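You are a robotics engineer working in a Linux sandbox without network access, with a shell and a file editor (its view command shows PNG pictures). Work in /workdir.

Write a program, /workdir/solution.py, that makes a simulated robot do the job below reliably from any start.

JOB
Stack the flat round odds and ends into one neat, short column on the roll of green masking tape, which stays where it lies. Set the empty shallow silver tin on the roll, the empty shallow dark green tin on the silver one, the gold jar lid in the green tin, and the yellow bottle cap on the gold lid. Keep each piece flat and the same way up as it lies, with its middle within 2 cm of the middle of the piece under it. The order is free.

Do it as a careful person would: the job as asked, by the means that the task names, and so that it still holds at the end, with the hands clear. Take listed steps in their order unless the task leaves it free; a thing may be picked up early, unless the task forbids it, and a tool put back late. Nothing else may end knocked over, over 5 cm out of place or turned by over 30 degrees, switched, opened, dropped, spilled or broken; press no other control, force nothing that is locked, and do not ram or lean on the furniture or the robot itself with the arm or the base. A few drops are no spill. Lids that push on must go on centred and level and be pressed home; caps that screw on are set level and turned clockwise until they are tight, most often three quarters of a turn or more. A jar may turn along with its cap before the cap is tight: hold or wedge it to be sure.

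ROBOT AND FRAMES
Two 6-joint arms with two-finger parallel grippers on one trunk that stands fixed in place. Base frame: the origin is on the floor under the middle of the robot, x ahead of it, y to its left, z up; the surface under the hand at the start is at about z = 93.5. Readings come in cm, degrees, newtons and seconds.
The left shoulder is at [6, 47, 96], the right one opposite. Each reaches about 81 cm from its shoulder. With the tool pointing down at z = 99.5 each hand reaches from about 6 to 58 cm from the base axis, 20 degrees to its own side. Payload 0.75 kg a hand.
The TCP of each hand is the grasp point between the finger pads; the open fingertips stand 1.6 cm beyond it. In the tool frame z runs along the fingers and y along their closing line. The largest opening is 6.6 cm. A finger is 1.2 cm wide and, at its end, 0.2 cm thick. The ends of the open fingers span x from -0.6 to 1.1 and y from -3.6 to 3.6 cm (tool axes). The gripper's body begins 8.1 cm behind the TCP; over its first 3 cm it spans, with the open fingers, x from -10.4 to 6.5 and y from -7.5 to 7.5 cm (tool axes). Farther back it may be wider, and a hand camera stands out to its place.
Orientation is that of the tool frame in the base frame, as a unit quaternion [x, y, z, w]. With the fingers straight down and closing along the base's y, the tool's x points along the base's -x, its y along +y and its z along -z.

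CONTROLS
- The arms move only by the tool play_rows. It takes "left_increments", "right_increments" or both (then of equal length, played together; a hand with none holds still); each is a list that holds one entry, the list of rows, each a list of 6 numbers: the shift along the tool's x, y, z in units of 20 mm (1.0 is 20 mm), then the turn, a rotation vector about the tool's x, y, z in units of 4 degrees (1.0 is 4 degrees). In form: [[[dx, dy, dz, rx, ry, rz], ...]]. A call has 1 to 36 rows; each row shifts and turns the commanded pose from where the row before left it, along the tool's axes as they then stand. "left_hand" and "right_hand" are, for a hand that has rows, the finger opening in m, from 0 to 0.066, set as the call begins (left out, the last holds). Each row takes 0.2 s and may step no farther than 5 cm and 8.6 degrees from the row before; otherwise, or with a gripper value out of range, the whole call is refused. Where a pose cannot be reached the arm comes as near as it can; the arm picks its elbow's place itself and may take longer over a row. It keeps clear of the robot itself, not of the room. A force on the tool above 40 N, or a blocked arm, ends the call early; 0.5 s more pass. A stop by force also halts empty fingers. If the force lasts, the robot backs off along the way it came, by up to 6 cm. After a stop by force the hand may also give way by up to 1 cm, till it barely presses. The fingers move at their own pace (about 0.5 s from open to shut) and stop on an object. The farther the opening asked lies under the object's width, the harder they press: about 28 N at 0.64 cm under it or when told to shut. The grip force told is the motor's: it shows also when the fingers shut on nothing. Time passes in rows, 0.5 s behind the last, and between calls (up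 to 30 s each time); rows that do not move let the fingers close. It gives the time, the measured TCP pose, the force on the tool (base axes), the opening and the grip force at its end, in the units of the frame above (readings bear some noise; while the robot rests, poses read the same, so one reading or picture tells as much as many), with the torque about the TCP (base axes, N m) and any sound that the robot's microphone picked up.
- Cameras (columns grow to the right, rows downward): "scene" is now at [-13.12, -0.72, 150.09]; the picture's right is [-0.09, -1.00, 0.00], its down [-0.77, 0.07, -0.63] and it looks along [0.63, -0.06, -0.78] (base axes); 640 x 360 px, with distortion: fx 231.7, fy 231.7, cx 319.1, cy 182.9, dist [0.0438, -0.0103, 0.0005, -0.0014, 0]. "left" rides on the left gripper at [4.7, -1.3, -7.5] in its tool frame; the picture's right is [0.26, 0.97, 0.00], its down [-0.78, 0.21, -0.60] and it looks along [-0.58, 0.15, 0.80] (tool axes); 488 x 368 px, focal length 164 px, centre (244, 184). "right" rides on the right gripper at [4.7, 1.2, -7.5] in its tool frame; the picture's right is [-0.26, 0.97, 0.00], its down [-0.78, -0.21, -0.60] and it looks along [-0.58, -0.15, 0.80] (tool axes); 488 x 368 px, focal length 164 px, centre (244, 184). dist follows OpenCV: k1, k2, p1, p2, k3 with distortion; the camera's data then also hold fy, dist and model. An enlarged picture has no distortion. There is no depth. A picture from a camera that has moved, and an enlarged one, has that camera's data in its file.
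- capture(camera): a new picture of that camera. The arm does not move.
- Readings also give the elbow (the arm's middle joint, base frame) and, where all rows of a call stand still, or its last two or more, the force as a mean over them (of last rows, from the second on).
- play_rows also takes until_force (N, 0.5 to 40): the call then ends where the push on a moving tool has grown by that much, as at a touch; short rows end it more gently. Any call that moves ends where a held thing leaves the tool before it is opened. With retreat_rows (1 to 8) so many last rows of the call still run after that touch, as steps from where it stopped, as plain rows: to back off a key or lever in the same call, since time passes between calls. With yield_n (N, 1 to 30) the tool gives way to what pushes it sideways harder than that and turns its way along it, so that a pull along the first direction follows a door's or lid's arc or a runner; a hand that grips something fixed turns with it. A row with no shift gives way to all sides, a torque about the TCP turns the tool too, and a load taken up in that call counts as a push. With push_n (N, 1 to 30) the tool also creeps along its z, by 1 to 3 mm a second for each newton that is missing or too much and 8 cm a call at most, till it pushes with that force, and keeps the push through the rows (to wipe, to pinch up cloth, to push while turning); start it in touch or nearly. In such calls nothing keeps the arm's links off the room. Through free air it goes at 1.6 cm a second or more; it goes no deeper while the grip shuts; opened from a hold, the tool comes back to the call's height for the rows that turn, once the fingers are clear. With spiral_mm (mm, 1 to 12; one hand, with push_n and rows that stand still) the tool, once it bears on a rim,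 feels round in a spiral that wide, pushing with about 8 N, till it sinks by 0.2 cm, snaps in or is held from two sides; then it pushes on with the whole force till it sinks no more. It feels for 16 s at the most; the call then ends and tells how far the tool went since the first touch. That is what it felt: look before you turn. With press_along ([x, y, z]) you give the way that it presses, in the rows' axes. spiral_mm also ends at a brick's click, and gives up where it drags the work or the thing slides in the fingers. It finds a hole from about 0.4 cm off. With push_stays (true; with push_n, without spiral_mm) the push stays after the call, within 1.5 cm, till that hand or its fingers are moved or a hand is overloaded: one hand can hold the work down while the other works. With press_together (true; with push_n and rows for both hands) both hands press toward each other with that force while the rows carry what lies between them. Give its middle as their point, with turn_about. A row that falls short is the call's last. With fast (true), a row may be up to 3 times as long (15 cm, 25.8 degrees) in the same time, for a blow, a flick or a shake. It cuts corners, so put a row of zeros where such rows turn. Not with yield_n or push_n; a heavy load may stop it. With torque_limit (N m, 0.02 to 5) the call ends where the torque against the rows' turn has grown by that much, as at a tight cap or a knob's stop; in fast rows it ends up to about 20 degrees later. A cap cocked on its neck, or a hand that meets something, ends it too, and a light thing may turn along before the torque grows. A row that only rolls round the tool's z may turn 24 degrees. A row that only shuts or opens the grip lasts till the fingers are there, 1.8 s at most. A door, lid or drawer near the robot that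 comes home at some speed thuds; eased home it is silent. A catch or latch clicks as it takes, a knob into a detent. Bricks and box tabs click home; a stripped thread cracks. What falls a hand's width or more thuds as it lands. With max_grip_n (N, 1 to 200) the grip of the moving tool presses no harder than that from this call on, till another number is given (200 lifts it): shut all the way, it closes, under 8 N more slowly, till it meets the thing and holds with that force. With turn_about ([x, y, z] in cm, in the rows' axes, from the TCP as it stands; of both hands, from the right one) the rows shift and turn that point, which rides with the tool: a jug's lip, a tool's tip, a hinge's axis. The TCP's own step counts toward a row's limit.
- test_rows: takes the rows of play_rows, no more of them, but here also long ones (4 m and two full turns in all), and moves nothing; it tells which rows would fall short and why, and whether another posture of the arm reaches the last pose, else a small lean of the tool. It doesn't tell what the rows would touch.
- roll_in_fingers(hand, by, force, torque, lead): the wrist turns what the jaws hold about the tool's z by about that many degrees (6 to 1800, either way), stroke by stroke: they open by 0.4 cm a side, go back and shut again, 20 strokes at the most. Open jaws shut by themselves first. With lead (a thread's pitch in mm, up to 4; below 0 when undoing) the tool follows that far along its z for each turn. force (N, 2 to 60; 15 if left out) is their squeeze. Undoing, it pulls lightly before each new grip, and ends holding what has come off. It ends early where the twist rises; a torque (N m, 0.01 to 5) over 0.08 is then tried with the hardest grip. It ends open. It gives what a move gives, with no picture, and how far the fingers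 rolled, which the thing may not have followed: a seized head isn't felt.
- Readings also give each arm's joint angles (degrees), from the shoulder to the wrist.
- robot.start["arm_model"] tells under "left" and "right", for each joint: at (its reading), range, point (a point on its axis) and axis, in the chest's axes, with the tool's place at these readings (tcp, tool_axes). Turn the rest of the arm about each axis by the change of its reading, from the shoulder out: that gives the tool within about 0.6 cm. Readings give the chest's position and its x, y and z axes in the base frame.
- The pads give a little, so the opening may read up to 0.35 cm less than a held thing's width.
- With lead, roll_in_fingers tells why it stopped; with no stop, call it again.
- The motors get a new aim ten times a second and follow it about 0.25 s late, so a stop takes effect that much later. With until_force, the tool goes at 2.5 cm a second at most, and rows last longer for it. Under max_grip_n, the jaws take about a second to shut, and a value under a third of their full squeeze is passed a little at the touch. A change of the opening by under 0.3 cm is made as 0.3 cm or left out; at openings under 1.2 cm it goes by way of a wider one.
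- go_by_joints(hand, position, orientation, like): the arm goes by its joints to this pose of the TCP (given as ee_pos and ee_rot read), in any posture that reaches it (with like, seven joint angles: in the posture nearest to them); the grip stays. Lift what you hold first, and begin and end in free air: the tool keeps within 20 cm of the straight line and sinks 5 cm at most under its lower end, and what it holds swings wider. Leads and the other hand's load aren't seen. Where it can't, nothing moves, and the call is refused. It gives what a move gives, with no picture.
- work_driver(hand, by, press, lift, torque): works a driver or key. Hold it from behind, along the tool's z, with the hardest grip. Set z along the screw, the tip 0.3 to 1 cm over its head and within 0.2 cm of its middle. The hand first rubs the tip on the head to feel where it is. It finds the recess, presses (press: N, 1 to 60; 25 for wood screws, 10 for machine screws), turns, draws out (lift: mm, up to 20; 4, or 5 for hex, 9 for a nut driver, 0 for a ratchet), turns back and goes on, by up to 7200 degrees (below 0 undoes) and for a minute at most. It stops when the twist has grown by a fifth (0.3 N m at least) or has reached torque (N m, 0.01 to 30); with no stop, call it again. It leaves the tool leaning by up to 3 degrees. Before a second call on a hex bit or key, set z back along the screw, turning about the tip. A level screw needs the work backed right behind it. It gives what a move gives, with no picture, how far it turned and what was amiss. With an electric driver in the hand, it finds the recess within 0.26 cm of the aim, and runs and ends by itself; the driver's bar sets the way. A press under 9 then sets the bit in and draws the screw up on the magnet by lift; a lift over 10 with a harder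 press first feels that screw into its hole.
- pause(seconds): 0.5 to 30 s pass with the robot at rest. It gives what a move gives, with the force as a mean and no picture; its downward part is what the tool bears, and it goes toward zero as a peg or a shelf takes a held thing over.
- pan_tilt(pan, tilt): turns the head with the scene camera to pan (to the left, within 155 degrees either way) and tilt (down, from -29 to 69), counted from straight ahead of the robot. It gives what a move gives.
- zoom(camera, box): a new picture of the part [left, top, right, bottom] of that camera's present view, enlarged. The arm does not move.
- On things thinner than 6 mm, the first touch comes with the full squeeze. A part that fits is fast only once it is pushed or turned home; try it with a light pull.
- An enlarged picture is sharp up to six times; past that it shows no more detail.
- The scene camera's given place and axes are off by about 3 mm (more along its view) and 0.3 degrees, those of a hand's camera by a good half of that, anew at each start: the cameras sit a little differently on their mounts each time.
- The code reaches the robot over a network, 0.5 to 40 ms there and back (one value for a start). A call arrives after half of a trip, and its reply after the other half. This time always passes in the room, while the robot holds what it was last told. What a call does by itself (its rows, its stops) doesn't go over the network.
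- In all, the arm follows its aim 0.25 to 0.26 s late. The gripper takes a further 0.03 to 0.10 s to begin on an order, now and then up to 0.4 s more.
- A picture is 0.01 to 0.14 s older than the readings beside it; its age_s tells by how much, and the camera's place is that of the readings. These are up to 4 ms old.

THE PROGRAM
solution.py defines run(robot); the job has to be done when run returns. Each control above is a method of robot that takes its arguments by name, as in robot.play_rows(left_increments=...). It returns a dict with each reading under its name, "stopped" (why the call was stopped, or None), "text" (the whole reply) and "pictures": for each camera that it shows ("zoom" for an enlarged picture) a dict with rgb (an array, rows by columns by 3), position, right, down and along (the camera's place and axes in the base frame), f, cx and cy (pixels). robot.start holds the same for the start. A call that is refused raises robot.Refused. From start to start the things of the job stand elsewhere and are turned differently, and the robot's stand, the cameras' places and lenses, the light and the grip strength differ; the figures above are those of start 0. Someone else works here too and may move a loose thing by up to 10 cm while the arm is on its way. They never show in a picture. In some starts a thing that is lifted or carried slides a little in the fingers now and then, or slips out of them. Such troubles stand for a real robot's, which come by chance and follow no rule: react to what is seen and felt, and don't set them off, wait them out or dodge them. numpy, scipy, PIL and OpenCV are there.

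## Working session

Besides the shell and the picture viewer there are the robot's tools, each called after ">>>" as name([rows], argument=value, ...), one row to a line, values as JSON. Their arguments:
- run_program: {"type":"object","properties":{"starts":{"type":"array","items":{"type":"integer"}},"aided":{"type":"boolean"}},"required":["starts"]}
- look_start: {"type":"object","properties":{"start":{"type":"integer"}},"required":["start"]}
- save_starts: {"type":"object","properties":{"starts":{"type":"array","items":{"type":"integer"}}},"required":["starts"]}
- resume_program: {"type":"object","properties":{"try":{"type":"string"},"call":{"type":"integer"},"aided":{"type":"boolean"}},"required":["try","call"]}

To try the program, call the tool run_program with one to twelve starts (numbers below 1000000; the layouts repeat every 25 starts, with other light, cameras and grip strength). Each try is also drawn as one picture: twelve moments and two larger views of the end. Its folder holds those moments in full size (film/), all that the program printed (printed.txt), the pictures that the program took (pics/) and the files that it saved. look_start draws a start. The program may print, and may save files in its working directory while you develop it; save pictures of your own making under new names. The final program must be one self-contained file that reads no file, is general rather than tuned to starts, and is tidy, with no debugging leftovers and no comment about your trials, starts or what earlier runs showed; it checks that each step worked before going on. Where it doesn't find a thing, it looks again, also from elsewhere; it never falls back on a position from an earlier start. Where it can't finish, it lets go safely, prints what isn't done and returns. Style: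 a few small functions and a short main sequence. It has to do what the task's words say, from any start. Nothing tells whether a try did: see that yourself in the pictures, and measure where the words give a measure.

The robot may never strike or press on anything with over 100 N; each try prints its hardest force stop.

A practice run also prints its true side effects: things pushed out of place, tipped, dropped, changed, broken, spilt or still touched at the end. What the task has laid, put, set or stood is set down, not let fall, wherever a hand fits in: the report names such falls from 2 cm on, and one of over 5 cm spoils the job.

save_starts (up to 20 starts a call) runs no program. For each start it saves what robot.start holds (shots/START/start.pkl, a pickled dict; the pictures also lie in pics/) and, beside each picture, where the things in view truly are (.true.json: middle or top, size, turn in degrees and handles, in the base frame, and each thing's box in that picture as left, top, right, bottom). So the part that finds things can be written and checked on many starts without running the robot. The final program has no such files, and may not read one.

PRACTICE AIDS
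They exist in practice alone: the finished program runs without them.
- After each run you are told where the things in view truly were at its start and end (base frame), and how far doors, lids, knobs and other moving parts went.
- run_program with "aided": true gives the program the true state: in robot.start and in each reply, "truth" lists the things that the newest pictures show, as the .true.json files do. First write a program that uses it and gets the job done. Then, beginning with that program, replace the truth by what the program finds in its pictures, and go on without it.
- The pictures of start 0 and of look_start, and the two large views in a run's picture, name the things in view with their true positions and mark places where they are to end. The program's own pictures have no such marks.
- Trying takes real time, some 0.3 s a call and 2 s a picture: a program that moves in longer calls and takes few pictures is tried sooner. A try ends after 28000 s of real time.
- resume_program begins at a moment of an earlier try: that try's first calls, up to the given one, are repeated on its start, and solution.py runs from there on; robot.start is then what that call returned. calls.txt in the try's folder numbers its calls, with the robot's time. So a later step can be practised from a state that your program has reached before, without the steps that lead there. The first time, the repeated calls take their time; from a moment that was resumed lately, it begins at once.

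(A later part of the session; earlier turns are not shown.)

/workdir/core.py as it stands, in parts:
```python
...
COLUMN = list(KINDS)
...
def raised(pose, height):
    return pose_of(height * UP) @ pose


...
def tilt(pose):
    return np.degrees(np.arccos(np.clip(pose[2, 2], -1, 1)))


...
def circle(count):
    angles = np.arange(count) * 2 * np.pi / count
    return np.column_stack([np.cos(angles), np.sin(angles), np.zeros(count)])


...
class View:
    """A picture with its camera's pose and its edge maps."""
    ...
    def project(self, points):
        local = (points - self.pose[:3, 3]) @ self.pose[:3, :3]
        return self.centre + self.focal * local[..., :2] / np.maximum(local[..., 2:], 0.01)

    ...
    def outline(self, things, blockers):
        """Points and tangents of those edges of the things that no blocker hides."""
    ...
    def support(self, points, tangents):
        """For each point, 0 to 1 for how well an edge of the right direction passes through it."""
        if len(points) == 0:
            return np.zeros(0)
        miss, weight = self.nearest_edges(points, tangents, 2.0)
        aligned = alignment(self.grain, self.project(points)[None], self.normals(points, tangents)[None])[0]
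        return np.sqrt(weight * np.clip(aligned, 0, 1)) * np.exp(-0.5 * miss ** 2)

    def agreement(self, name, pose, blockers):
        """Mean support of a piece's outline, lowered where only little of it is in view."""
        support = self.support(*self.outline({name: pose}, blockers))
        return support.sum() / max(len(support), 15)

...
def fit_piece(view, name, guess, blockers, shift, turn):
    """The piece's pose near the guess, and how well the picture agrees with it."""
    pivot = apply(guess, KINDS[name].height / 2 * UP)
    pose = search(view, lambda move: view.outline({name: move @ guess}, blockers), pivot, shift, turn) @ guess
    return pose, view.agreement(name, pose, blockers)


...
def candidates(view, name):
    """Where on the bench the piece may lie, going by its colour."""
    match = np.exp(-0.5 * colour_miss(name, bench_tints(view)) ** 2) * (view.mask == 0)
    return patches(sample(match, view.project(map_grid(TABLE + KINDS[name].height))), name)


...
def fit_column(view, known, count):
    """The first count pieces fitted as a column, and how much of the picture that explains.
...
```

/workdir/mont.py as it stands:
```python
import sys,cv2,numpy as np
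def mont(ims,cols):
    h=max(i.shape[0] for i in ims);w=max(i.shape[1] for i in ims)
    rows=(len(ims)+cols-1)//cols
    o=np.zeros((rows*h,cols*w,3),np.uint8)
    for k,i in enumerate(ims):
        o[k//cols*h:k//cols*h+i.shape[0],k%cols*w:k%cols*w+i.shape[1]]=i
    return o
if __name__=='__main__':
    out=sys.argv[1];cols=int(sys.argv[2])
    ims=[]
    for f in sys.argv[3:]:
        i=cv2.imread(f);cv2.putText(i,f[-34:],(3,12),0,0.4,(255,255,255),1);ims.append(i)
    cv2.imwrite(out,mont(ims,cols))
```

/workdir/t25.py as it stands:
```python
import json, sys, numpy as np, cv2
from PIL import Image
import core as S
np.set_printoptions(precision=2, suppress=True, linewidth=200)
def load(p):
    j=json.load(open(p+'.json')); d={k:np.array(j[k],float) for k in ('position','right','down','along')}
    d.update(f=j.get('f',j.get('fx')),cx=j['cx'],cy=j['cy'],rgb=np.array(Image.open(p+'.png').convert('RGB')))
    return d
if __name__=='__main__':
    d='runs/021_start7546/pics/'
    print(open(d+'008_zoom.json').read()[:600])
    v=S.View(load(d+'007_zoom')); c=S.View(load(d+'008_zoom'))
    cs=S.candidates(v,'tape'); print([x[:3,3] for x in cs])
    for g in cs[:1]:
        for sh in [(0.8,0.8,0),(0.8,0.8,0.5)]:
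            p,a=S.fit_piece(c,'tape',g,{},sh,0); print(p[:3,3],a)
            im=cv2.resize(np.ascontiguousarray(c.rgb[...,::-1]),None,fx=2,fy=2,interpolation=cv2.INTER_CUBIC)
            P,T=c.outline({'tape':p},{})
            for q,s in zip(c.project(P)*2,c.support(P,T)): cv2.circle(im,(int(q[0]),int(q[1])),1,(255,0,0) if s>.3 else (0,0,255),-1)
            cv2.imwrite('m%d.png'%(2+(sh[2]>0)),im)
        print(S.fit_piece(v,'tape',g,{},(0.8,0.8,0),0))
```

>>> run_program(starts=[9000,9026,9052,9078,9104,9130,9157,9183,9210,9236,9262,9291])

```text
start 9000: the program ran to its end; ended at 224 s after 170 calls; force stops 0; side effects: none; picture: runs/030_start9000/film.png
truly, at the start (base frame, cm): tin of key leads middle [39.4, 30.5, 94.5], turned 86.0 degrees; masking tape middle [47.0, 5.0, 94.7], turned -90.0 degrees; green tin middle [34.0, -17.5, 94.5], turned -65.0 degrees; lid middle [38.0, 13.0, 94.2], turned -90.0 degrees; lid middle [38.0, -3.0, 94.1], turned -90.0 degrees; loose bare key middle [55.5, -12.3, 97.3], turned -90.0 degrees; loose bare key middle [58.8, -12.3, 97.3], turned -90.0 degrees; key cradle middle [58.8, -13.5, 95.1], turned -90.0 degrees; loose bare key middle [62.1, -12.3, 97.3], turned -90.0 degrees; mixing cup middle [62.0, 16.0, 97.8], turned -90.0 degrees; kitchen scale tare button middle [58.4, 27.5, 95.4], slid to -0.0 (shut 0.0, open 0.2); glue pot switch middle [66.4, -1.7, 98.2], turned to -14.0 degrees (shut -14.0, open 14.0)
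truly, at the end (base frame, cm): tin of key leads middle [47.1, 4.7, 97.0], turned 59.0 degrees; masking tape middle [47.0, 5.0, 94.7], turned -90.0 degrees; green tin middle [47.1, 5.0, 99.0], turned -41.0 degrees; lid middle [46.9, 4.8, 99.1], turned -90.0 degrees; lid middle [47.2, 4.7, 100.5], turned -90.0 degrees; polishing rag middle [41.2, 59.5, 93.8], its own corners [[30.1, 68.2, 93.8], [32.8, 48.5, 94.1], [52.3, 51.1, 93.9], [49.9, 70.5, 93.8]], 100% lying open; sanding block middle [60.0, 53.0, 95.0], turned -10.0 degrees; white keytop middle [65.0, -48.5, 95.6], turned -90.0 degrees; white keytop middle [65.0, -45.0, 95.6], turned -90.0 degrees; white keytop middle [65.0, -52.0, 95.6], turned -90.0 degrees; white keytop middle [65.0, -55.5, 95.6], turned -90.0 degrees; white keytop middle [65.0, -59.0, 95.6], turned -90.0 degrees; white keytop middle [65.0, -62.5, 95.6], turned -90.0 degrees; keytop rack middle [64.7, -59.0, 95.0], turned -90.0 degrees; white keytop middle [65.0, -66.0, 95.6], turned -90.0 degrees
truly, parts that move: kitchen scale tare button slides from 0 (shut) to 2 (open) mm: -0 at the start, -0 to -0 on the way, -0 at the end; glue pot switch turns from -14 (shut) to 14 (open) degrees: -14 at the start, -14 to -14 on the way, -14 at the end
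Looking again: the green tin is not where it was
The column is complete.

start 9026: the program ran to its end; ended at 194 s after 153 calls; force stops 0; side effects: none; picture: runs/030_start9026/film.png
truly, at the start (base frame, cm): tin of key leads middle [39.7, 41.0, 94.5], turned -33.0 degrees; masking tape middle [47.0, 15.0, 94.7], turned -90.0 degrees; green tin middle [33.7, -5.6, 94.5], turned 157.0 degrees; lid middle [38.0, 23.0, 94.2], turned -90.0 degrees; lid middle [38.0, 7.0, 94.1], turned -90.0 degrees; kitchen scale tare button middle [58.4, 37.5, 95.4], slid to -0.0 (shut 0.0, open 0.2); mixing cup middle [62.0, 26.0, 97.8], turned -90.0 degrees; white keytop middle [65.0, -45.5, 95.6], turned -90.0 degrees; white keytop middle [65.0, -49.0, 95.6], turned -90.0 degrees; white keytop middle [65.0, -42.0, 95.6], turned -90.0 degrees; white keytop middle [65.0, -52.5, 95.6], turned -90.0 degrees; white keytop middle [65.0, -38.5, 95.6], turned -90.0 degrees; white keytop middle [65.0, -56.0, 95.6], turned -90.0 degrees; white keytop middle [65.0, -35.0, 95.6], turned -90.0 degrees; white keytop middle [65.0, -59.5, 95.6], turned -90.0 degrees; keytop rack middle [64.7, -49.0, 95.0], turned -90.0 degrees
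truly, at the end (base frame, cm): tin of key leads middle [47.1, 15.0, 97.0], turned -63.0 degrees; masking tape middle [47.0, 15.0, 94.7], turned -90.0 degrees; green tin middle [46.9, 15.0, 99.0], turned 179.0 degrees; lid middle [46.8, 14.9, 99.1], turned -91.0 degrees; lid middle [47.1, 14.8, 100.5], turned -75.0 degrees; polishing rag middle [41.2, 69.5, 93.8], its own corners [[30.1, 78.2, 93.8], [32.8, 58.5, 94.1], [52.3, 61.1, 93.9], [49.9, 80.5, 93.8]], 100% lying open; white keytop middle [65.0, -45.5, 95.6], turned -90.0 degrees; white keytop middle [65.0, -49.0, 95.6], turned -90.0 degrees; white keytop middle [65.0, -42.0, 95.6], turned -90.0 degrees; white keytop middle [65.0, -52.5, 95.6], turned -90.0 degrees; white keytop middle [65.0, -38.5, 95.6], turned -90.0 degrees; white keytop middle [65.0, -56.0, 95.6], turned -90.0 degrees; sanding block middle [60.0, 63.0, 95.0], turned -10.0 degrees; white keytop middle [65.0, -35.0, 95.6], turned -90.0 degrees; white keytop middle [65.0, -59.5, 95.6], turned -90.0 degrees; keytop rack middle [64.7, -49.0, 95.0], turned -90.0 degrees
truly, parts that move: kitchen scale tare button slides from 0 (shut) to 2 (open) mm: -0 at the start, -0 to -0 on the way, -0 at the end; glue pot switch turns from -14 (shut) to 14 (open) degrees: -14 at the start, -14 to -14 on the way, -14 at the end
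The column is complete.

start 9052: the program ran to its end; ended at 245 s after 185 calls; force stops 0; side effects: none; picture: runs/030_start9052/film.png
truly, at the start (base frame, cm): tin of key leads middle [42.4, 31.8, 94.5], turned -72.0 degrees; masking tape middle [47.0, 5.0, 94.7], turned -90.0 degrees; green tin middle [43.7, -17.5, 94.5], turned 6.0 degrees; lid middle [38.0, 13.0, 94.2], turned -90.0 degrees; lid middle [38.0, -3.0, 94.1], turned -90.0 degrees; loose bare key middle [55.5, -12.3, 97.3], turned -90.0 degrees; kitchen scale tare button middle [58.4, 27.5, 95.4], slid to -0.0 (shut 0.0, open 0.2); loose bare key middle [58.8, -12.3, 97.3], turned -90.0 degrees; key cradle middle [58.8, -13.5, 95.1], turned -90.0 degrees; mixing cup middle [62.0, 16.0, 97.8], turned -90.0 degrees; loose bare key middle [62.1, -12.3, 97.3], turned -90.0 degrees; glue pot switch middle [66.4, -1.7, 98.2], turned to -14.0 degrees (shut -14.0, open 14.0); kitchen scale middle [67.0, 33.0, 94.4], turned -90.0 degrees; polishing rag middle [41.2, 59.5, 93.8], its own corners [[30.1, 68.2, 93.8], [32.8, 48.5, 94.1], [52.3, 51.1, 93.9], [50.0, 70.4, 93.8]], 100% lying open
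truly, at the end (base frame, cm): tin of key leads middle [47.0, 4.8, 97.0], turned -95.0 degrees; masking tape middle [47.0, 5.0, 94.7], turned -90.0 degrees; green tin middle [47.3, 4.7, 99.0], turned 29.0 degrees; lid middle [47.3, 4.4, 99.1], turned -98.0 degrees; lid middle [47.7, 4.5, 100.5], turned -91.0 degrees; polishing rag middle [41.2, 59.5, 93.8], its own corners [[30.1, 68.2, 93.8], [32.8, 48.5, 94.1], [52.3, 51.1, 93.9], [50.0, 70.4, 93.8]], 100% lying open; sanding block middle [60.0, 53.0, 95.0], turned -10.0 degrees; white keytop middle [65.0, -48.5, 95.6], turned -90.0 degrees; white keytop middle [65.0, -45.0, 95.6], turned -90.0 degrees; white keytop middle [65.0, -52.0, 95.6], turned -90.0 degrees; white keytop middle [65.0, -55.5, 95.6], turned -90.0 degrees; white keytop middle [65.0, -59.0, 95.6], turned -90.0 degrees; white keytop middle [65.0, -62.5, 95.6], turned -90.0 degrees; keytop rack middle [64.7, -59.0, 95.0], turned -90.0 degrees; white keytop middle [65.0, -66.0, 95.6], turned -90.0 degrees
truly, parts that move: kitchen scale tare button slides from 0 (shut) to 2 (open) mm: -0 at the start, -0 to -0 on the way, -0 at the end; glue pot switch turns from -14 (shut) to 14 (open) degrees: -14 at the start, -14 to -14 on the way, -14 at the end
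Looking again: the left arm stopped: stopped in row 9 (left hand): the held thing left the tool; the commanded pose is now the measured one
The column is complete.

start 9078: the program ran to its end; ended at 551 s after 418 calls; force stops 0; side effects: none; picture: runs/030_start9078/film.png
truly, at the start (base frame, cm): tin of key leads middle [48.6, 39.7, 94.5], turned 108.0 degrees; masking tape middle [47.0, 15.0, 94.7], turned -90.0 degrees; green tin middle [45.5, -14.8, 94.5], turned -163.0 degrees; lid middle [38.0, 23.0, 94.2], turned -90.0 degrees; lid middle [38.0, 7.0, 94.1], turned -90.0 degrees; kitchen scale tare button middle [58.4, 37.5, 95.4], slid to -0.0 (shut 0.0, open 0.2); mixing cup middle [62.0, 26.0, 97.8], turned -90.0 degrees; loose bare key middle [55.5, -2.3, 97.3], turned -90.0 degrees; loose bare key middle [58.8, -2.3, 97.3], turned -90.0 degrees; key cradle middle [58.8, -3.5, 95.1], turned -90.0 degrees; loose bare key middle [62.1, -2.3, 97.3], turned -90.0 degrees; kitchen scale middle [67.0, 43.0, 94.4], turned -90.0 degrees; glue pot switch middle [66.4, 8.3, 98.2], turned to -14.0 degrees (shut -14.0, open 14.0); jar of glue pearls middle [77.0, 23.7, 98.9], turned 153.0 degrees; polishing rag middle [41.2, 69.5, 93.8], its own corners [[30.1, 78.2, 93.8], [32.8, 58.5, 94.1], [52.3, 61.1, 93.9], [49.9, 80.5, 93.8]], 100% lying open
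truly, at the end (base frame, cm): tin of key leads middle [46.6, 14.8, 97.0], turned 74.0 degrees; masking tape middle [47.0, 15.0, 94.7], turned -90.0 degrees; green tin middle [46.2, 14.8, 99.0], turned -143.0 degrees; lid middle [46.1, 14.9, 99.1], turned -100.0 degrees; lid middle [46.2, 14.7, 100.5], turned -71.0 degrees; polishing rag middle [41.2, 69.5, 93.8], its own corners [[30.1, 78.2, 93.8], [32.8, 58.5, 94.1], [52.3, 61.1, 93.9], [49.9, 80.5, 93.8]], 100% lying open; kitchen scale tare button middle [58.4, 37.5, 95.4], slid to -0.0 (shut 0.0, open 0.2); white keytop middle [65.0, -45.5, 95.6], turned -90.0 degrees; white keytop middle [65.0, -49.0, 95.6], turned -90.0 degrees; white keytop middle [65.0, -42.0, 95.6], turned -90.0 degrees; white keytop middle [65.0, -52.5, 95.6], turned -90.0 degrees; white keytop middle [65.0, -38.5, 95.6], turned -90.0 degrees; white keytop middle [65.0, -56.0, 95.6], turned -90.0 degrees; sanding block middle [60.0, 63.0, 95.0], turned -10.0 degrees; white keytop middle [65.0, -59.5, 95.6], turned -90.0 degrees; white keytop middle [65.0, -35.0, 95.6], turned -90.0 degrees
truly, parts that move: kitchen scale tare button slides from 0 (shut) to 2 (open) mm: -0 at the start, -0 to -0 on the way, -0 at the end; glue pot switch turns from -14 (shut) to 14 (open) degrees: -14 at the start, -14 to -14 on the way, -14 at the end; jacket thermometer needle turns from 0 (shut) to 270 (open) degrees: 0 at the start, 0 to 0 on the way, 0 at the end
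Looking again: the silver tin has been moved
The column is complete.

start 9104: the program ran to its end; ended at 196 s after 153 calls; force stops 0; side effects: none; picture: runs/030_start9104/film.png
truly, at the start (base frame, cm): tin of key leads middle [44.5, 18.9, 94.5], turned 81.0 degrees; masking tape middle [42.0, 0.0, 94.7], turned -90.0 degrees; green tin middle [27.1, -18.5, 94.5], turned 85.0 degrees; lid middle [33.0, 8.0, 94.2], turned -90.0 degrees; lid middle [33.0, -8.0, 94.1], turned -90.0 degrees; polishing rag middle [36.2, 54.5, 93.8], its own corners [[25.1, 63.2, 93.8], [27.8, 43.5, 94.1], [47.3, 46.1, 93.9], [45.0, 65.4, 93.8]], 100% lying open; loose bare key middle [50.5, -17.3, 97.3], turned -90.0 degrees; loose bare key middle [53.8, -17.3, 97.3], turned -90.0 degrees; key cradle middle [53.8, -18.5, 95.1], turned -90.0 degrees; loose bare key middle [57.1, -17.3, 97.3], turned -90.0 degrees; sanding block middle [55.0, 48.0, 95.0], turned -10.0 degrees; safety goggles middle [65.6, 91.0, 99.7], turned -70.0 degrees; glue pot switch middle [61.4, -6.7, 98.2], turned to -14.0 degrees (shut -14.0, open 14.0); mixing cup middle [57.0, 11.0, 97.8], turned -90.0 degrees
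truly, at the end (base frame, cm): tin of key leads middle [42.2, 0.0, 97.0], turned 56.0 degrees; masking tape middle [42.0, 0.0, 94.7], turned -90.0 degrees; green tin middle [42.2, 0.3, 99.0], turned 82.0 degrees; lid middle [42.0, 0.0, 99.1], turned -79.0 degrees; lid middle [42.2, 0.0, 100.5], turned -93.0 degrees; polishing rag middle [36.2, 54.5, 93.8], its own corners [[25.1, 63.2, 93.8], [27.8, 43.5, 94.1], [47.3, 46.1, 93.9], [45.0, 65.4, 93.8]], 100% lying open; sanding block middle [55.0, 48.0, 95.0], turned -10.0 degrees; white keytop middle [60.0, -50.0, 95.6], turned -90.0 degrees; white keytop middle [60.0, -53.5, 95.6], turned -90.0 degrees; white keytop middle [60.0, -57.0, 95.6], turned -90.0 degrees; white keytop middle [60.0, -60.5, 95.6], turned -90.0 degrees; white keytop middle [60.0, -64.0, 95.6], turned -90.0 degrees; white keytop middle [60.0, -67.5, 95.6], turned -90.0 degrees; loose bare key middle [50.5, -17.3, 97.3], turned -90.0 degrees; kitchen scale tare button middle [53.4, 22.5, 95.4], slid to -0.0 (shut 0.0, open 0.2); keytop rack middle [59.7, -64.0, 95.0], turned -90.0 degrees
truly, parts that move: glue pot switch turns from -14 (shut) to 14 (open) degrees: -14 at the start, -14 to -14 on the way, -14 at the end; kitchen scale tare button slides from 0 (shut) to 2 (open) mm: -0 at the start, -0 to -0 on the way, -0 at the end
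The column is complete.

start 9130: the program ran to its end; ended at 189 s after 151 calls; force stops 0; side effects: none; picture: runs/030_start9130/film.png
truly, at the start (base frame, cm): tin of key leads middle [34.3, 42.6, 94.5], turned 32.0 degrees; masking tape middle [42.0, 15.0, 94.7], turned -90.0 degrees; green tin middle [30.8, -3.6, 94.5], turned 99.0 degrees; lid middle [33.0, 23.0, 94.2], turned -90.0 degrees; lid middle [33.0, 7.0, 94.1], turned -90.0 degrees; white keytop middle [60.0, -45.5, 95.6], turned -90.0 degrees; white keytop middle [60.0, -49.0, 95.6], turned -90.0 degrees; white keytop middle [60.0, -42.0, 95.6], turned -90.0 degrees; white keytop middle [60.0, -52.5, 95.6], turned -90.0 degrees; white keytop middle [60.0, -38.5, 95.6], turned -90.0 degrees; white keytop middle [60.0, -56.0, 95.6], turned -90.0 degrees; white keytop middle [60.0, -35.0, 95.6], turned -90.0 degrees; white keytop middle [60.0, -59.5, 95.6], turned -90.0 degrees; keytop rack middle [59.7, -49.0, 95.0], turned -90.0 degrees; white keytop middle [60.0, -63.0, 95.6], turned -90.0 degrees; mixing cup middle [57.0, 26.0, 97.8], turned -90.0 degrees
truly, at the end (base frame, cm): tin of key leads middle [41.9, 15.1, 97.0], turned 0.0 degrees; masking tape middle [42.0, 15.0, 94.7], turned -90.0 degrees; green tin middle [41.8, 15.0, 99.0], turned 119.0 degrees; lid middle [41.7, 14.8, 99.1], turned -90.0 degrees; lid middle [41.8, 14.8, 100.5], turned -78.0 degrees; polishing rag middle [36.2, 69.5, 93.8], its own corners [[25.1, 78.2, 93.8], [27.8, 58.5, 94.1], [47.3, 61.1, 93.9], [44.9, 80.5, 93.8]], 100% lying open; kitchen scale tare button middle [53.4, 37.5, 95.4], slid to -0.0 (shut 0.0, open 0.2); white keytop middle [60.0, -45.5, 95.6], turned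 -90.0 degrees; white keytop middle [60.0, -49.0, 95.6], turned -90.0 degrees; white keytop middle [60.0, -42.0, 95.6], turned -90.0 degrees; white keytop middle [60.0, -52.5, 95.6], turned -90.0 degrees; white keytop middle [60.0, -38.5, 95.6], turned -90.0 degrees; white keytop middle [60.0, -56.0, 95.6], turned -90.0 degrees; sanding block middle [55.0, 63.0, 95.0], turned -10.0 degrees; white keytop middle [60.0, -35.0, 95.6], turned -90.0 degrees; white keytop middle [60.0, -59.5, 95.6], turned -90.0 degrees
truly, parts that move: kitchen scale tare button slides from 0 (shut) to 2 (open) mm: -0 at the start, -0 to -0 on the way, -0 at the end; glue pot switch turns from -14 (shut) to 14 (open) degrees: -14 at the start, -14 to -14 on the way, -14 at the end
The column is complete.

start 9157: the program ran to its end; ended at 259 s after 200 calls; force stops 0; side effects: none; picture: runs/030_start9157/film.png
truly, at the start (base frame, cm): tin of key leads middle [43.9, 15.5, 94.5], turned 61.0 degrees; masking tape middle [47.0, -15.0, 94.7], turned -90.0 degrees; green tin middle [37.4, -33.2, 94.5], turned 26.0 degrees; lid middle [38.0, -7.0, 94.2], turned -90.0 degrees; lid middle [38.0, -23.0, 94.1], turned -90.0 degrees; polishing rag middle [41.2, 39.5, 93.8], its own corners [[30.1, 48.2, 93.8], [32.8, 28.5, 94.1], [52.3, 31.1, 93.9], [49.9, 50.4, 93.8]], 100% lying open; loose bare key middle [55.5, -32.3, 97.3], turned -90.0 degrees; loose bare key middle [58.8, -32.3, 97.3], turned -90.0 degrees; key cradle middle [58.8, -33.5, 95.1], turned -90.0 degrees; loose bare key middle [62.1, -32.3, 97.3], turned -90.0 degrees; sanding block middle [60.0, 33.0, 95.0], turned -10.0 degrees; glue pot switch middle [66.4, -21.7, 98.2], turned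 to -14.0 degrees (shut -14.0, open 14.0); mixing cup middle [62.0, -4.0, 97.8], turned -90.0 degrees
truly, at the end (base frame, cm): tin of key leads middle [47.5, -15.5, 97.0], turned 32.0 degrees; masking tape middle [47.0, -15.0, 94.7], turned -90.0 degrees; green tin middle [47.7, -16.0, 99.0], turned 43.0 degrees; lid middle [47.6, -15.8, 99.1], turned -105.0 degrees; lid middle [47.8, -15.8, 100.5], turned -89.0 degrees; polishing rag middle [41.2, 39.5, 93.8], its own corners [[30.1, 48.2, 93.8], [32.8, 28.5, 94.1], [52.3, 31.1, 93.9], [49.9, 50.4, 93.8]], 100% lying open; loose bare key middle [55.5, -32.3, 97.3], turned -90.0 degrees; loose bare key middle [58.8, -32.3, 97.3], turned -90.0 degrees; key cradle middle [58.8, -33.5, 95.1], turned -90.0 degrees; sanding block middle [60.0, 33.0, 95.0], turned -10.0 degrees; loose bare key middle [62.1, -32.3, 97.3], turned -90.0 degrees; white keytop middle [65.0, -65.0, 95.6], turned -90.0 degrees; white keytop middle [65.0, -68.5, 95.6], turned -90.0 degrees
truly, parts that move: glue pot switch turns from -14 (shut) to 14 (open) degrees: -14 at the start, -14 to -14 on the way, -14 at the end; kitchen scale tare button slides from 0 (shut) to 2 (open) mm: -0 at the start, -0 to -0 on the way, -0 at the end
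Looking again: the green tin has been moved
The column is complete.

start 9183: the program ran to its end; ended at 250 s after 188 calls; force stops 1, the hardest at 40 N; side effects: none; picture: runs/030_start9183/film.png
truly, at the start (base frame, cm): tin of key leads middle [46.5, 44.8, 94.5], turned -170.0 degrees; masking tape middle [52.0, 15.0, 94.7], turned -90.0 degrees; green tin middle [51.8, -8.3, 94.5], turned -164.0 degrees; lid middle [43.0, 23.0, 94.2], turned -90.0 degrees; lid middle [43.0, 7.0, 94.1], turned -90.0 degrees; mixing cup middle [67.0, 26.0, 97.8], turned -90.0 degrees; white keytop middle [70.0, -45.5, 95.6], turned -90.0 degrees; white keytop middle [70.0, -49.0, 95.6], turned -90.0 degrees; white keytop middle [70.0, -42.0, 95.6], turned -90.0 degrees; white keytop middle [70.0, -52.5, 95.6], turned -90.0 degrees; white keytop middle [70.0, -38.5, 95.6], turned -90.0 degrees; white keytop middle [70.0, -56.0, 95.6], turned -90.0 degrees; white keytop middle [70.0, -35.0, 95.6], turned -90.0 degrees; white keytop middle [70.0, -59.5, 95.6], turned -90.0 degrees
truly, at the end (base frame, cm): tin of key leads middle [52.0, 15.0, 97.0], turned 157.0 degrees; masking tape middle [52.0, 15.0, 94.7], turned -90.0 degrees; green tin middle [52.1, 15.1, 99.0], turned -129.0 degrees; lid middle [52.1, 15.1, 99.1], turned -91.0 degrees; lid middle [52.2, 15.2, 100.5], turned -79.0 degrees; polishing rag middle [46.2, 69.5, 93.8], its own corners [[35.1, 78.2, 93.8], [37.8, 58.5, 94.1], [57.3, 61.1, 93.9], [54.9, 80.5, 93.8]], 100% lying open; white keytop middle [70.0, -45.5, 95.6], turned -90.0 degrees; white keytop middle [70.0, -49.0, 95.6], turned -90.0 degrees; white keytop middle [70.0, -42.0, 95.6], turned -90.0 degrees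; white keytop middle [70.0, -52.5, 95.6], turned -90.0 degrees; sanding block middle [65.0, 63.0, 95.0], turned -10.0 degrees; white keytop middle [70.0, -38.5, 95.6], turned -90.0 degrees; white keytop middle [70.0, -56.0, 95.6], turned -90.0 degrees
truly, parts that move: kitchen scale tare button slides from 0 (shut) to 2 (open) mm: -0 at the start, -0 to -0 on the way, -0 at the end; glue pot switch turns from -14 (shut) to 14 (open) degrees: -14 at the start, -14 to -14 on the way, -14 at the end
Looking again: the left arm stopped: stopped in row 10 (left hand): the force on the tool passed its limit at 40 N (the readings are from after the stop); the commanded pose is now the measured one
The column is complete.

start 9210: the program ran to its end; ended at 214 s after 162 calls; force stops 0; side effects: none; picture: runs/030_start9210/film.png
truly, at the start (base frame, cm): tin of key leads middle [48.8, 23.5, 94.5], turned 87.0 degrees; masking tape middle [47.0, 5.0, 94.7], turned -90.0 degrees; green tin middle [44.0, -25.0, 94.5], turned 79.0 degrees; lid middle [38.0, 13.0, 94.2], turned -90.0 degrees; lid middle [38.0, -3.0, 94.1], turned -90.0 degrees; polishing rag middle [41.2, 59.5, 93.8], its own corners [[30.1, 68.2, 93.8], [32.8, 48.5, 94.1], [52.3, 51.1, 93.9], [49.9, 70.5, 93.8]], 100% lying open; loose bare key middle [55.5, -12.3, 97.3], turned -90.0 degrees; loose bare key middle [58.8, -12.3, 97.3], turned -90.0 degrees; key cradle middle [58.8, -13.5, 95.1], turned -90.0 degrees; loose bare key middle [62.1, -12.3, 97.3], turned -90.0 degrees; sanding block middle [60.0, 53.0, 95.0], turned -10.0 degrees; glue pot switch middle [66.4, -1.7, 98.2], turned to -14.0 degrees (shut -14.0, open 14.0); mixing cup middle [62.0, 16.0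, 97.8], turned -90.0 degrees; safety goggles middle [70.6, 96.0, 99.7], turned -70.0 degrees
truly, at the end (base frame, cm): tin of key leads middle [47.1, 5.1, 97.0], turned 75.0 degrees; masking tape middle [47.0, 5.0, 94.7], turned -90.0 degrees; green tin middle [47.2, 5.0, 99.0], turned 99.0 degrees; lid middle [47.0, 4.8, 99.1], turned -91.0 degrees; lid middle [47.0, 4.8, 100.5], turned -92.0 degrees; polishing rag middle [41.2, 59.5, 93.8], its own corners [[30.1, 68.2, 93.8], [32.8, 48.5, 94.1], [52.3, 51.1, 93.9], [49.9, 70.5, 93.8]], 100% lying open; sanding block middle [60.0, 53.0, 95.0], turned -10.0 degrees; white keytop middle [65.0, -48.5, 95.6], turned -90.0 degrees; white keytop middle [65.0, -45.0, 95.6], turned -90.0 degrees; white keytop middle [65.0, -52.0, 95.6], turned -90.0 degrees; white keytop middle [65.0, -55.5, 95.6], turned -90.0 degrees; white keytop middle [65.0, -59.0, 95.6], turned -90.0 degrees; white keytop middle [65.0, -62.5, 95.6], turned -90.0 degrees; keytop rack middle [64.7, -59.0, 95.0], turned -90.0 degrees; white keytop middle [65.0, -66.0, 95.6], turned -90.0 degrees
truly, parts that move: glue pot switch turns from -14 (shut) to 14 (open) degrees: -14 at the start, -14 to -14 on the way, -14 at the end; kitchen scale tare button slides from 0 (shut) to 2 (open) mm: -0 at the start, -0 to -0 on the way, -0 at the end
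The column is complete.

start 9236: the program ran to its end; ended at 198 s after 151 calls; force stops 0; side effects: none; picture: runs/030_start9236/film.png
truly, at the start (base frame, cm): tin of key leads middle [33.4, 19.1, 94.5], turned -1.0 degrees; masking tape middle [42.0, 0.0, 94.7], turned -90.0 degrees; green tin middle [39.1, -28.9, 94.5], turned 128.0 degrees; lid middle [33.0, 8.0, 94.2], turned -90.0 degrees; lid middle [33.0, -8.0, 94.1], turned -90.0 degrees; loose bare key middle [50.5, -17.3, 97.3], turned -90.0 degrees; loose bare key middle [53.8, -17.3, 97.3], turned -90.0 degrees; key cradle middle [53.8, -18.5, 95.1], turned -90.0 degrees; loose bare key middle [57.1, -17.3, 97.3], turned -90.0 degrees; mixing cup middle [57.0, 11.0, 97.8], turned -90.0 degrees; kitchen scale tare button middle [53.4, 22.5, 95.4], slid to -0.0 (shut 0.0, open 0.2); glue pot switch middle [61.4, -6.7, 98.2], turned to -14.0 degrees (shut -14.0, open 14.0); kitchen scale middle [62.0, 28.0, 94.4], turned -90.0 degrees; jar of glue pearls middle [68.4, 11.3, 98.9], turned -121.0 degrees; electric glue pot middle [70.7, -5.0, 99.7], turned -90.0 degrees; glue pot liner middle [72.5, -5.0, 105.6], turned -90.0 degrees
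truly, at the end (base frame, cm): tin of key leads middle [42.0, -0.1, 97.0], turned -12.0 degrees; masking tape middle [42.0, 0.0, 94.7], turned -90.0 degrees; green tin middle [41.9, -0.1, 99.0], turned 153.0 degrees; lid middle [41.8, -0.3, 99.1], turned -86.0 degrees; lid middle [42.0, -0.1, 100.5], turned -96.0 degrees; polishing rag middle [36.2, 54.5, 93.8], its own corners [[25.1, 63.2, 93.8], [27.8, 43.5, 94.1], [47.3, 46.1, 93.9], [44.9, 65.5, 93.8]], 100% lying open; sanding block middle [55.0, 48.0, 95.0], turned -10.0 degrees; white keytop middle [60.0, -50.0, 95.6], turned -90.0 degrees; white keytop middle [60.0, -53.5, 95.6], turned -90.0 degrees; white keytop middle [60.0, -57.0, 95.6], turned -90.0 degrees; white keytop middle [60.0, -60.5, 95.6], turned -90.0 degrees; white keytop middle [60.0, -64.0, 95.6], turned -90.0 degrees; white keytop middle [60.0, -67.5, 95.6], turned -90.0 degrees; loose bare key middle [50.5, -17.3, 97.3], turned -90.0 degrees; keytop rack middle [59.7, -64.0, 95.0], turned -90.0 degrees; loose bare key middle [53.8, -17.3, 97.3], turned -90.0 degrees
truly, parts that move: kitchen scale tare button slides from 0 (shut) to 2 (open) mm: -0 at the start, -0 to -0 on the way, -0 at the end; glue pot switch turns from -14 (shut) to 14 (open) degrees: -14 at the start, -14 to -14 on the way, -14 at the end
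The column is complete.

start 9262: the program ran to its end; ended at 267 s after 205 calls; force stops 0; side effects: none; picture: runs/030_start9262/film.png
truly, at the start (base frame, cm): tin of key leads middle [49.0, 30.1, 94.5], turned -83.0 degrees; masking tape middle [47.0, 15.0, 94.7], turned -90.0 degrees; green tin middle [37.6, -13.0, 94.5], turned 20.0 degrees; lid middle [38.0, 23.0, 94.2], turned -90.0 degrees; lid middle [38.0, 7.0, 94.1], turned -90.0 degrees; loose bare key middle [55.5, -2.3, 97.3], turned -90.0 degrees; kitchen scale tare button middle [58.4, 37.5, 95.4], slid to -0.0 (shut 0.0, open 0.2); loose bare key middle [58.8, -2.3, 97.3], turned -90.0 degrees; mixing cup middle [62.0, 26.0, 97.8], turned -90.0 degrees; key cradle middle [58.8, -3.5, 95.1], turned -90.0 degrees; loose bare key middle [62.1, -2.3, 97.3], turned -90.0 degrees; kitchen scale middle [67.0, 43.0, 94.4], turned -90.0 degrees; glue pot switch middle [66.4, 8.3, 98.2], turned to -14.0 degrees (shut -14.0, open 14.0)
truly, at the end (base frame, cm): tin of key leads middle [47.1, 15.0, 97.0], turned -93.0 degrees; masking tape middle [47.0, 15.0, 94.7], turned -90.0 degrees; green tin middle [47.0, 15.3, 99.0], turned 52.0 degrees; lid middle [46.9, 15.3, 99.1], turned -91.0 degrees; lid middle [47.1, 15.3, 100.5], turned -76.0 degrees; polishing rag middle [41.2, 69.5, 93.8], its own corners [[30.1, 78.2, 93.8], [32.8, 58.5, 94.1], [52.3, 61.1, 93.9], [50.0, 80.4, 93.8]], 100% lying open; kitchen scale tare button middle [58.4, 37.5, 95.4], slid to -0.0 (shut 0.0, open 0.2); white keytop middle [65.0, -45.5, 95.6], turned -90.0 degrees; white keytop middle [65.0, -49.0, 95.6], turned -90.0 degrees; white keytop middle [65.0, -42.0, 95.6], turned -90.0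 degrees; white keytop middle [65.0, -52.5, 95.6], turned -90.0 degrees; white keytop middle [65.0, -38.5, 95.6], turned -90.0 degrees; white keytop middle [65.0, -56.0, 95.6], turned -90.0 degrees; sanding block middle [60.0, 63.0, 95.0], turned -10.0 degrees; white keytop middle [65.0, -35.0, 95.6], turned -90.0 degrees; white keytop middle [65.0, -59.5, 95.6], turned -90.0 degrees
truly, parts that move: kitchen scale tare button slides from 0 (shut) to 2 (open) mm: -0 at the start, -0 to -0 on the way, -0 at the end; glue pot switch turns from -14 (shut) to 14 (open) degrees: -14 at the start, -14 to -14 on the way, -14 at the end
Looking again: the green tin is not where it was
The column is complete.

start 9291: the program ran to its end; ended at 218 s after 170 calls; force stops 0; side effects: none; picture: runs/030_start9291/film.png
truly, at the start (base frame, cm): tin of key leads middle [40.3, 32.2, 94.5], turned 61.0 degrees; masking tape middle [47.0, 5.0, 94.7], turned -90.0 degrees; green tin middle [34.5, -21.6, 94.5], turned 50.0 degrees; lid middle [38.0, 13.0, 94.2], turned -90.0 degrees; lid middle [38.0, -3.0, 94.1], turned -90.0 degrees; loose bare key middle [55.5, -12.3, 97.3], turned -90.0 degrees; loose bare key middle [58.8, -12.3, 97.3], turned -90.0 degrees; mixing cup middle [62.0, 16.0, 97.8], turned -90.0 degrees; key cradle middle [58.8, -13.5, 95.1], turned -90.0 degrees; loose bare key middle [62.1, -12.3, 97.3], turned -90.0 degrees; glue pot switch middle [66.4, -1.7, 98.2], turned to -14.0 degrees (shut -14.0, open 14.0); kitchen scale middle [67.0, 33.0, 94.4], turned -90.0 degrees; polishing rag middle [41.2, 59.5, 93.8], its own corners [[30.1, 68.2, 93.8], [32.8, 48.5, 94.1], [52.3, 51.1, 93.9], [49.9, 70.5, 93.8]], 100%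 lying open
truly, at the end (base frame, cm): tin of key leads middle [46.9, 5.1, 97.0], turned 18.0 degrees; masking tape middle [47.0, 5.0, 94.7], turned -90.0 degrees; green tin middle [46.9, 5.5, 99.0], turned 44.0 degrees; lid middle [46.7, 5.4, 99.1], turned -89.0 degrees; lid middle [46.9, 5.6, 100.5], turned -88.0 degrees; polishing rag middle [41.2, 59.5, 93.8], its own corners [[30.1, 68.2, 93.8], [32.8, 48.5, 94.1], [52.3, 51.1, 93.9], [49.9, 70.5, 93.8]], 100% lying open; sanding block middle [60.0, 53.0, 95.0], turned -10.0 degrees; white keytop middle [65.0, -48.5, 95.6], turned -90.0 degrees; white keytop middle [65.0, -45.0, 95.6], turned -90.0 degrees; white keytop middle [65.0, -52.0, 95.6], turned -90.0 degrees; white keytop middle [65.0, -55.5, 95.6], turned -90.0 degrees; white keytop middle [65.0, -59.0, 95.6], turned -90.0 degrees; white keytop middle [65.0, -62.5, 95.6], turned -90.0 degrees; keytop rack middle [64.7, -59.0, 95.0], turned -90.0 degrees; white keytop middle [65.0, -66.0, 95.6], turned -90.0 degrees
truly, parts that move: glue pot switch turns from -14 (shut) to 14 (open) degrees: -14 at the start, -14 to -14 on the way, -14 at the end; kitchen scale tare button slides from 0 (shut) to 2 (open) mm: -0 at the start, -0 to -0 on the way, -0 at the end
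Looking again: the silver tin is not where it was
The column is complete.
```

```bash
cd /workdir && python3 - <<'E'
from PIL import Image
im=Image.new('RGB',(1280,1620))
for i,s in enumerate((9078,9183,9052)):
    a=Image.open(f'runs/030_start{s}/film.png').convert('RGB').crop((0,0,1280,600)).resize((1280,540)); im.paste(a,(0,540*i))
im.save('m.png')
E
for s in 9078 9183 9052; do echo $s; grep go_by runs/030_start$s/calls.txt | awk '{printf "%s@%s ",$1,$2}'; echo; done; grep -v -E "s (play_rows|capture|zoom|pause|pan_tilt|go_by_joints)$" runs/030_start9183/calls.txt runs/030_start9052/calls.txt | head
```

```text
9078
1@1.4 2@3.3 14@16.4 47@58.7 82@106.1 118@154.9 154@200.0 190@248.4 229@302.0 267@352.6 303@402.8 340@453.9 378@502.3 413@549.2 
9183
1@1.3 2@2.1 36@44.2 70@96.8 111@152.8 148@200.0 183@248.0 
9052
1@1.7 2@3.6 43@56.0 80@106.7 102@138.9 142@190.9 180@242.5 
```

View /workdir/m.png

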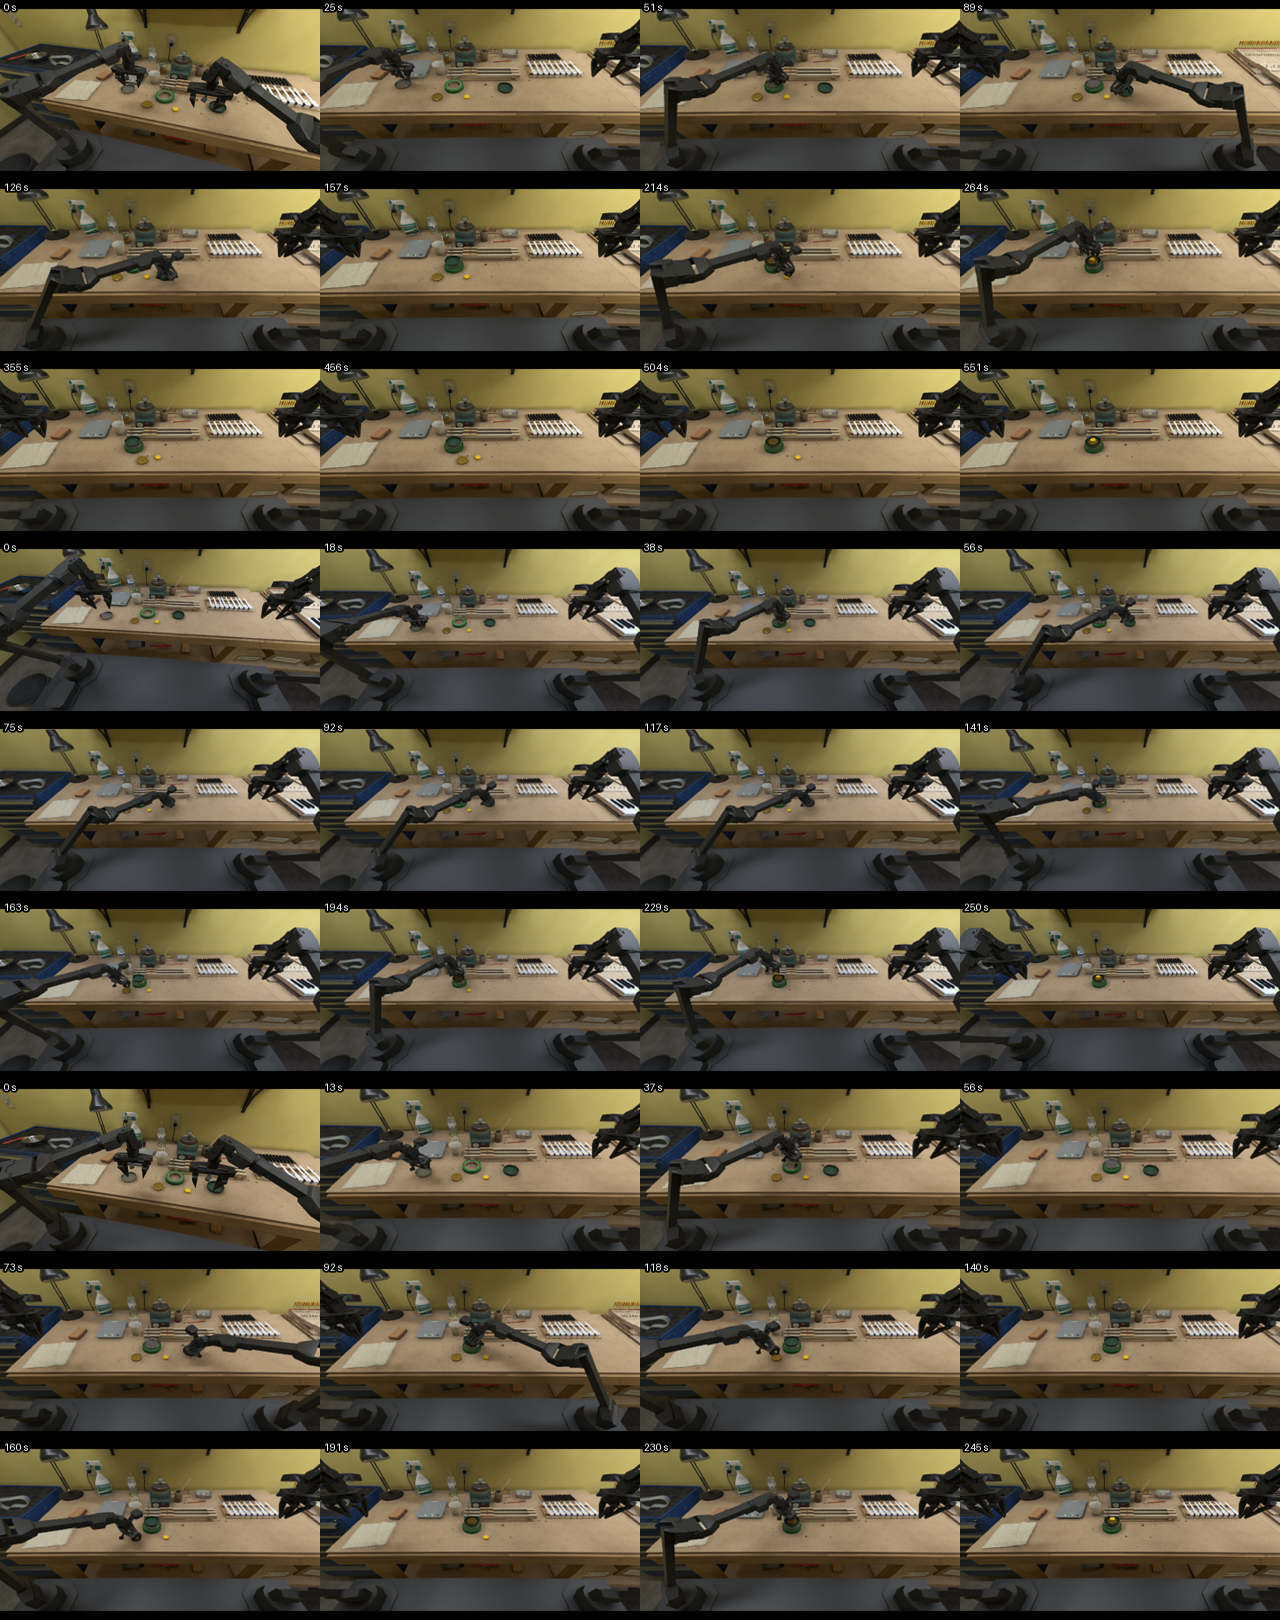

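```bash
cd /workdir && python3 - <<'E'
import glob,json,re
from PIL import Image, ImageDraw
d='runs/030_start9078/pics/'
fs=[f for f in sorted(glob.glob(d+'*_scene.png'))]
cl=[]
for f in fs[4:]:
    n=int(f.split('/')[-1][:3]); cl.append(d+'%03d_zoom.png'%(n+2))
print(len(cl))
im=Image.new('RGB',(5*300,2*300))
for i,f in enumerate(cl[:10]):
    a=Image.open(f).convert('RGB').crop((170,30,470,330)); ImageDraw.Draw(a).text((4,4),f[-12:],fill=(255,255,0)); im.paste(a,(i%5*300,i//5*300))
im.save('m.png')
E
sed -n 52,71p runs/030_start9183/calls.txt | tr '\n' ';'; ls runs/030_start9183/pics | grep left.png | tr '\n' ' '
```

```text
10
52 64.8 s capture;53 66.5 s play_rows;54 68.0 s play_rows;55 68.1 s capture;56 69.6 s play_rows;57 70.9 s play_rows;58 72.6 s play_rows;59 75.1 s play_rows;60 76.6 s play_rows;61 78.9 s play_rows;62 81.8 s play_rows;63 84.4 s play_rows;64 85.7 s play_rows;65 87.2 s play_rows;66 88.9 s play_rows;67 92.4 s play_rows;68 92.4 s capture;69 95.0 s play_rows;70 96.8 s go_by_joints;71 97.8 s pan_tilt;000_left.png 014_left.png 016_left.png 018_left.png 021_left.png 026_left.png 028_left.png 031_left.png 033_left.png 039_left.png 053_left.png 057_left.png 060_left.png 064_left.png 081_left.png 097_left.png 101_left.png 104_left.png 108_left.png 112_left.png 116_left.png 119_left.png 123_left.png 129_left.png 140_left.png 143_left.png 145_left.png 147_left.png 152_left.png 154_left.png 158_left.png 161_left.png 163_left.png 170_left.png 181_left.png 184_left.png 186_left.png 188_left.png 192_left.png 195_left.png 198_left.png 201_left.png 208_left.png 
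```

View /workdir/m.png

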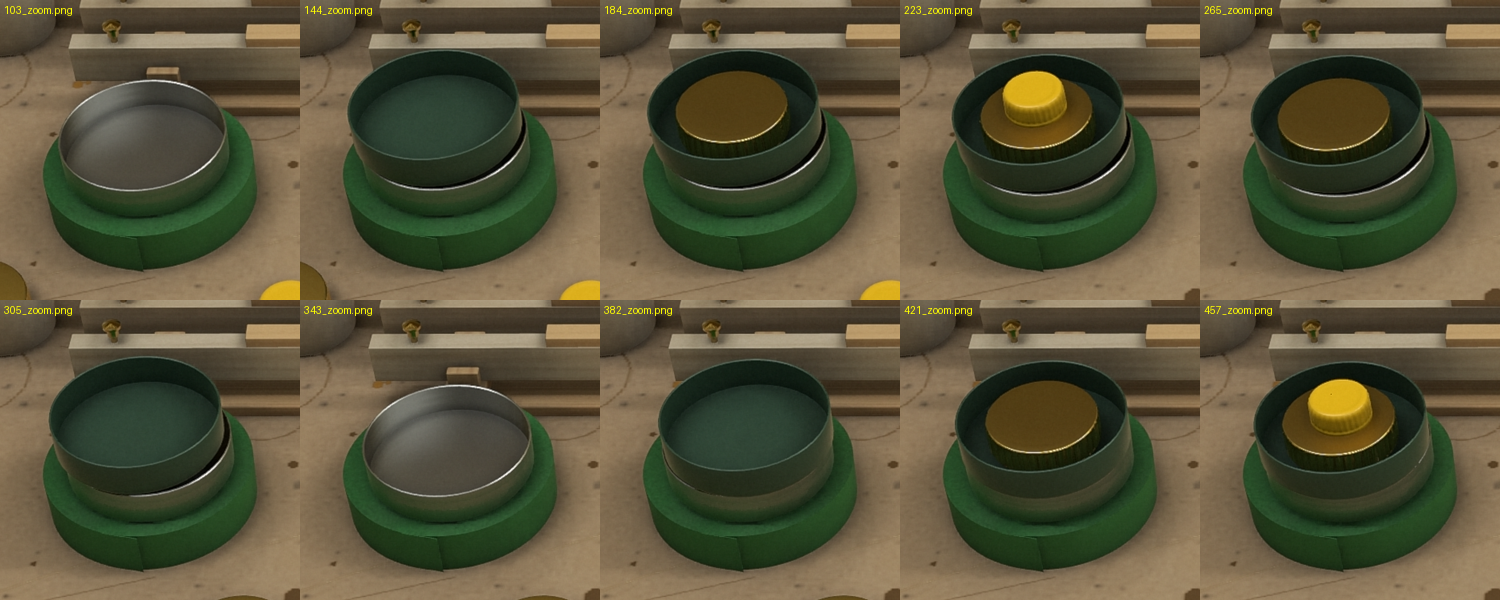

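```bash
cd /workdir && cat > t29.py <<'E'
import glob, sys, numpy as np, cv2
import core as S
from t25 import load
from mont import mont
np.set_printoptions(precision=2, suppress=True, linewidth=200)
d='runs/030_start9078/pics/'
v=S.View(load(d+'007_zoom')); c=S.View(load(d+'008_zoom'))
q,b=S.fit_piece(c,'tape',S.candidates(v,'tape')[0],{},0.9,0); rise=S.TABLE-q[2,3]; print(rise)
known={'tape':S.raised(q,rise)}; ims=[]
for n,count in ((103,2),(144,3),(184,4),(223,5),(265,4),(305,3),(343,2)):
    c=S.View(load(d+'%03d_zoom'%n)); c.pose=S.raised(c.pose,rise)
    known={k:known[k] for k in S.COLUMN[:count] if k in known}
    col,sc=S.fit_column(c,known,count)
    print(n,round(sc),' '.join(f"{k[:6]} {p[:2,3]} t{S.tilt(p):.0f} a{c.agreement(k,p,col):.2f}" for k,p in col.items()))
    known=col or known
    im=cv2.resize(np.ascontiguousarray(c.rgb[...,::-1]),None,fx=2,fy=2,interpolation=cv2.INTER_CUBIC)
    P,T=c.outline({'silver tin':col['silver tin']},col)
    for p,s in zip(c.project(P)*2,c.support(P,T)): cv2.circle(im,(int(p[0]),int(p[1])),2,(255,0,0) if s>.3 else (0,0,255),-1)
    if n in(184,223,265): ims.append(im[120:620,400:900])
cv2.imwrite('m.png',mont(ims,3))
E
python3 t29.py
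```

```text
0.3146716051874989
103 62 tape [46.4  14.88] t0 a0.71 silver [46.38 14.93] t0 a0.57
144 94 tape [46.4  14.88] t0 a0.70 silver [46.39 14.89] t0 a0.56 green  [46.59 15.18] t0 a0.69
184 115 tape [46.4  14.87] t0 a0.69 silver [46.4  14.91] t0 a0.57 green  [46.58 15.17] t0 a0.64 jar li [46.6 15.3] t1 a0.69
223 110 tape [46.39 14.87] t0 a0.69 silver [46.45 14.81] t0 a0.42 green  [46.21 14.88] t0 a0.64 jar li [46.21 14.99] t0 a0.61 bottle [46.39 14.99] t1 a0.73
265 97 tape [46.39 14.87] t0 a0.51 silver [48.1  15.18] t0 a0.68 green  [46.12 14.91] t0 a0.64 jar li [46.   15.11] t1 a0.71
305 66 tape [46.41 14.88] t0 a0.51 silver [48.14 15.15] t0 a0.52 green  [46.02 15.  ] t0 a0.66
343 60 tape [46.39 14.87] t0 a0.70 silver [45.97 14.65] t1 a0.56
```

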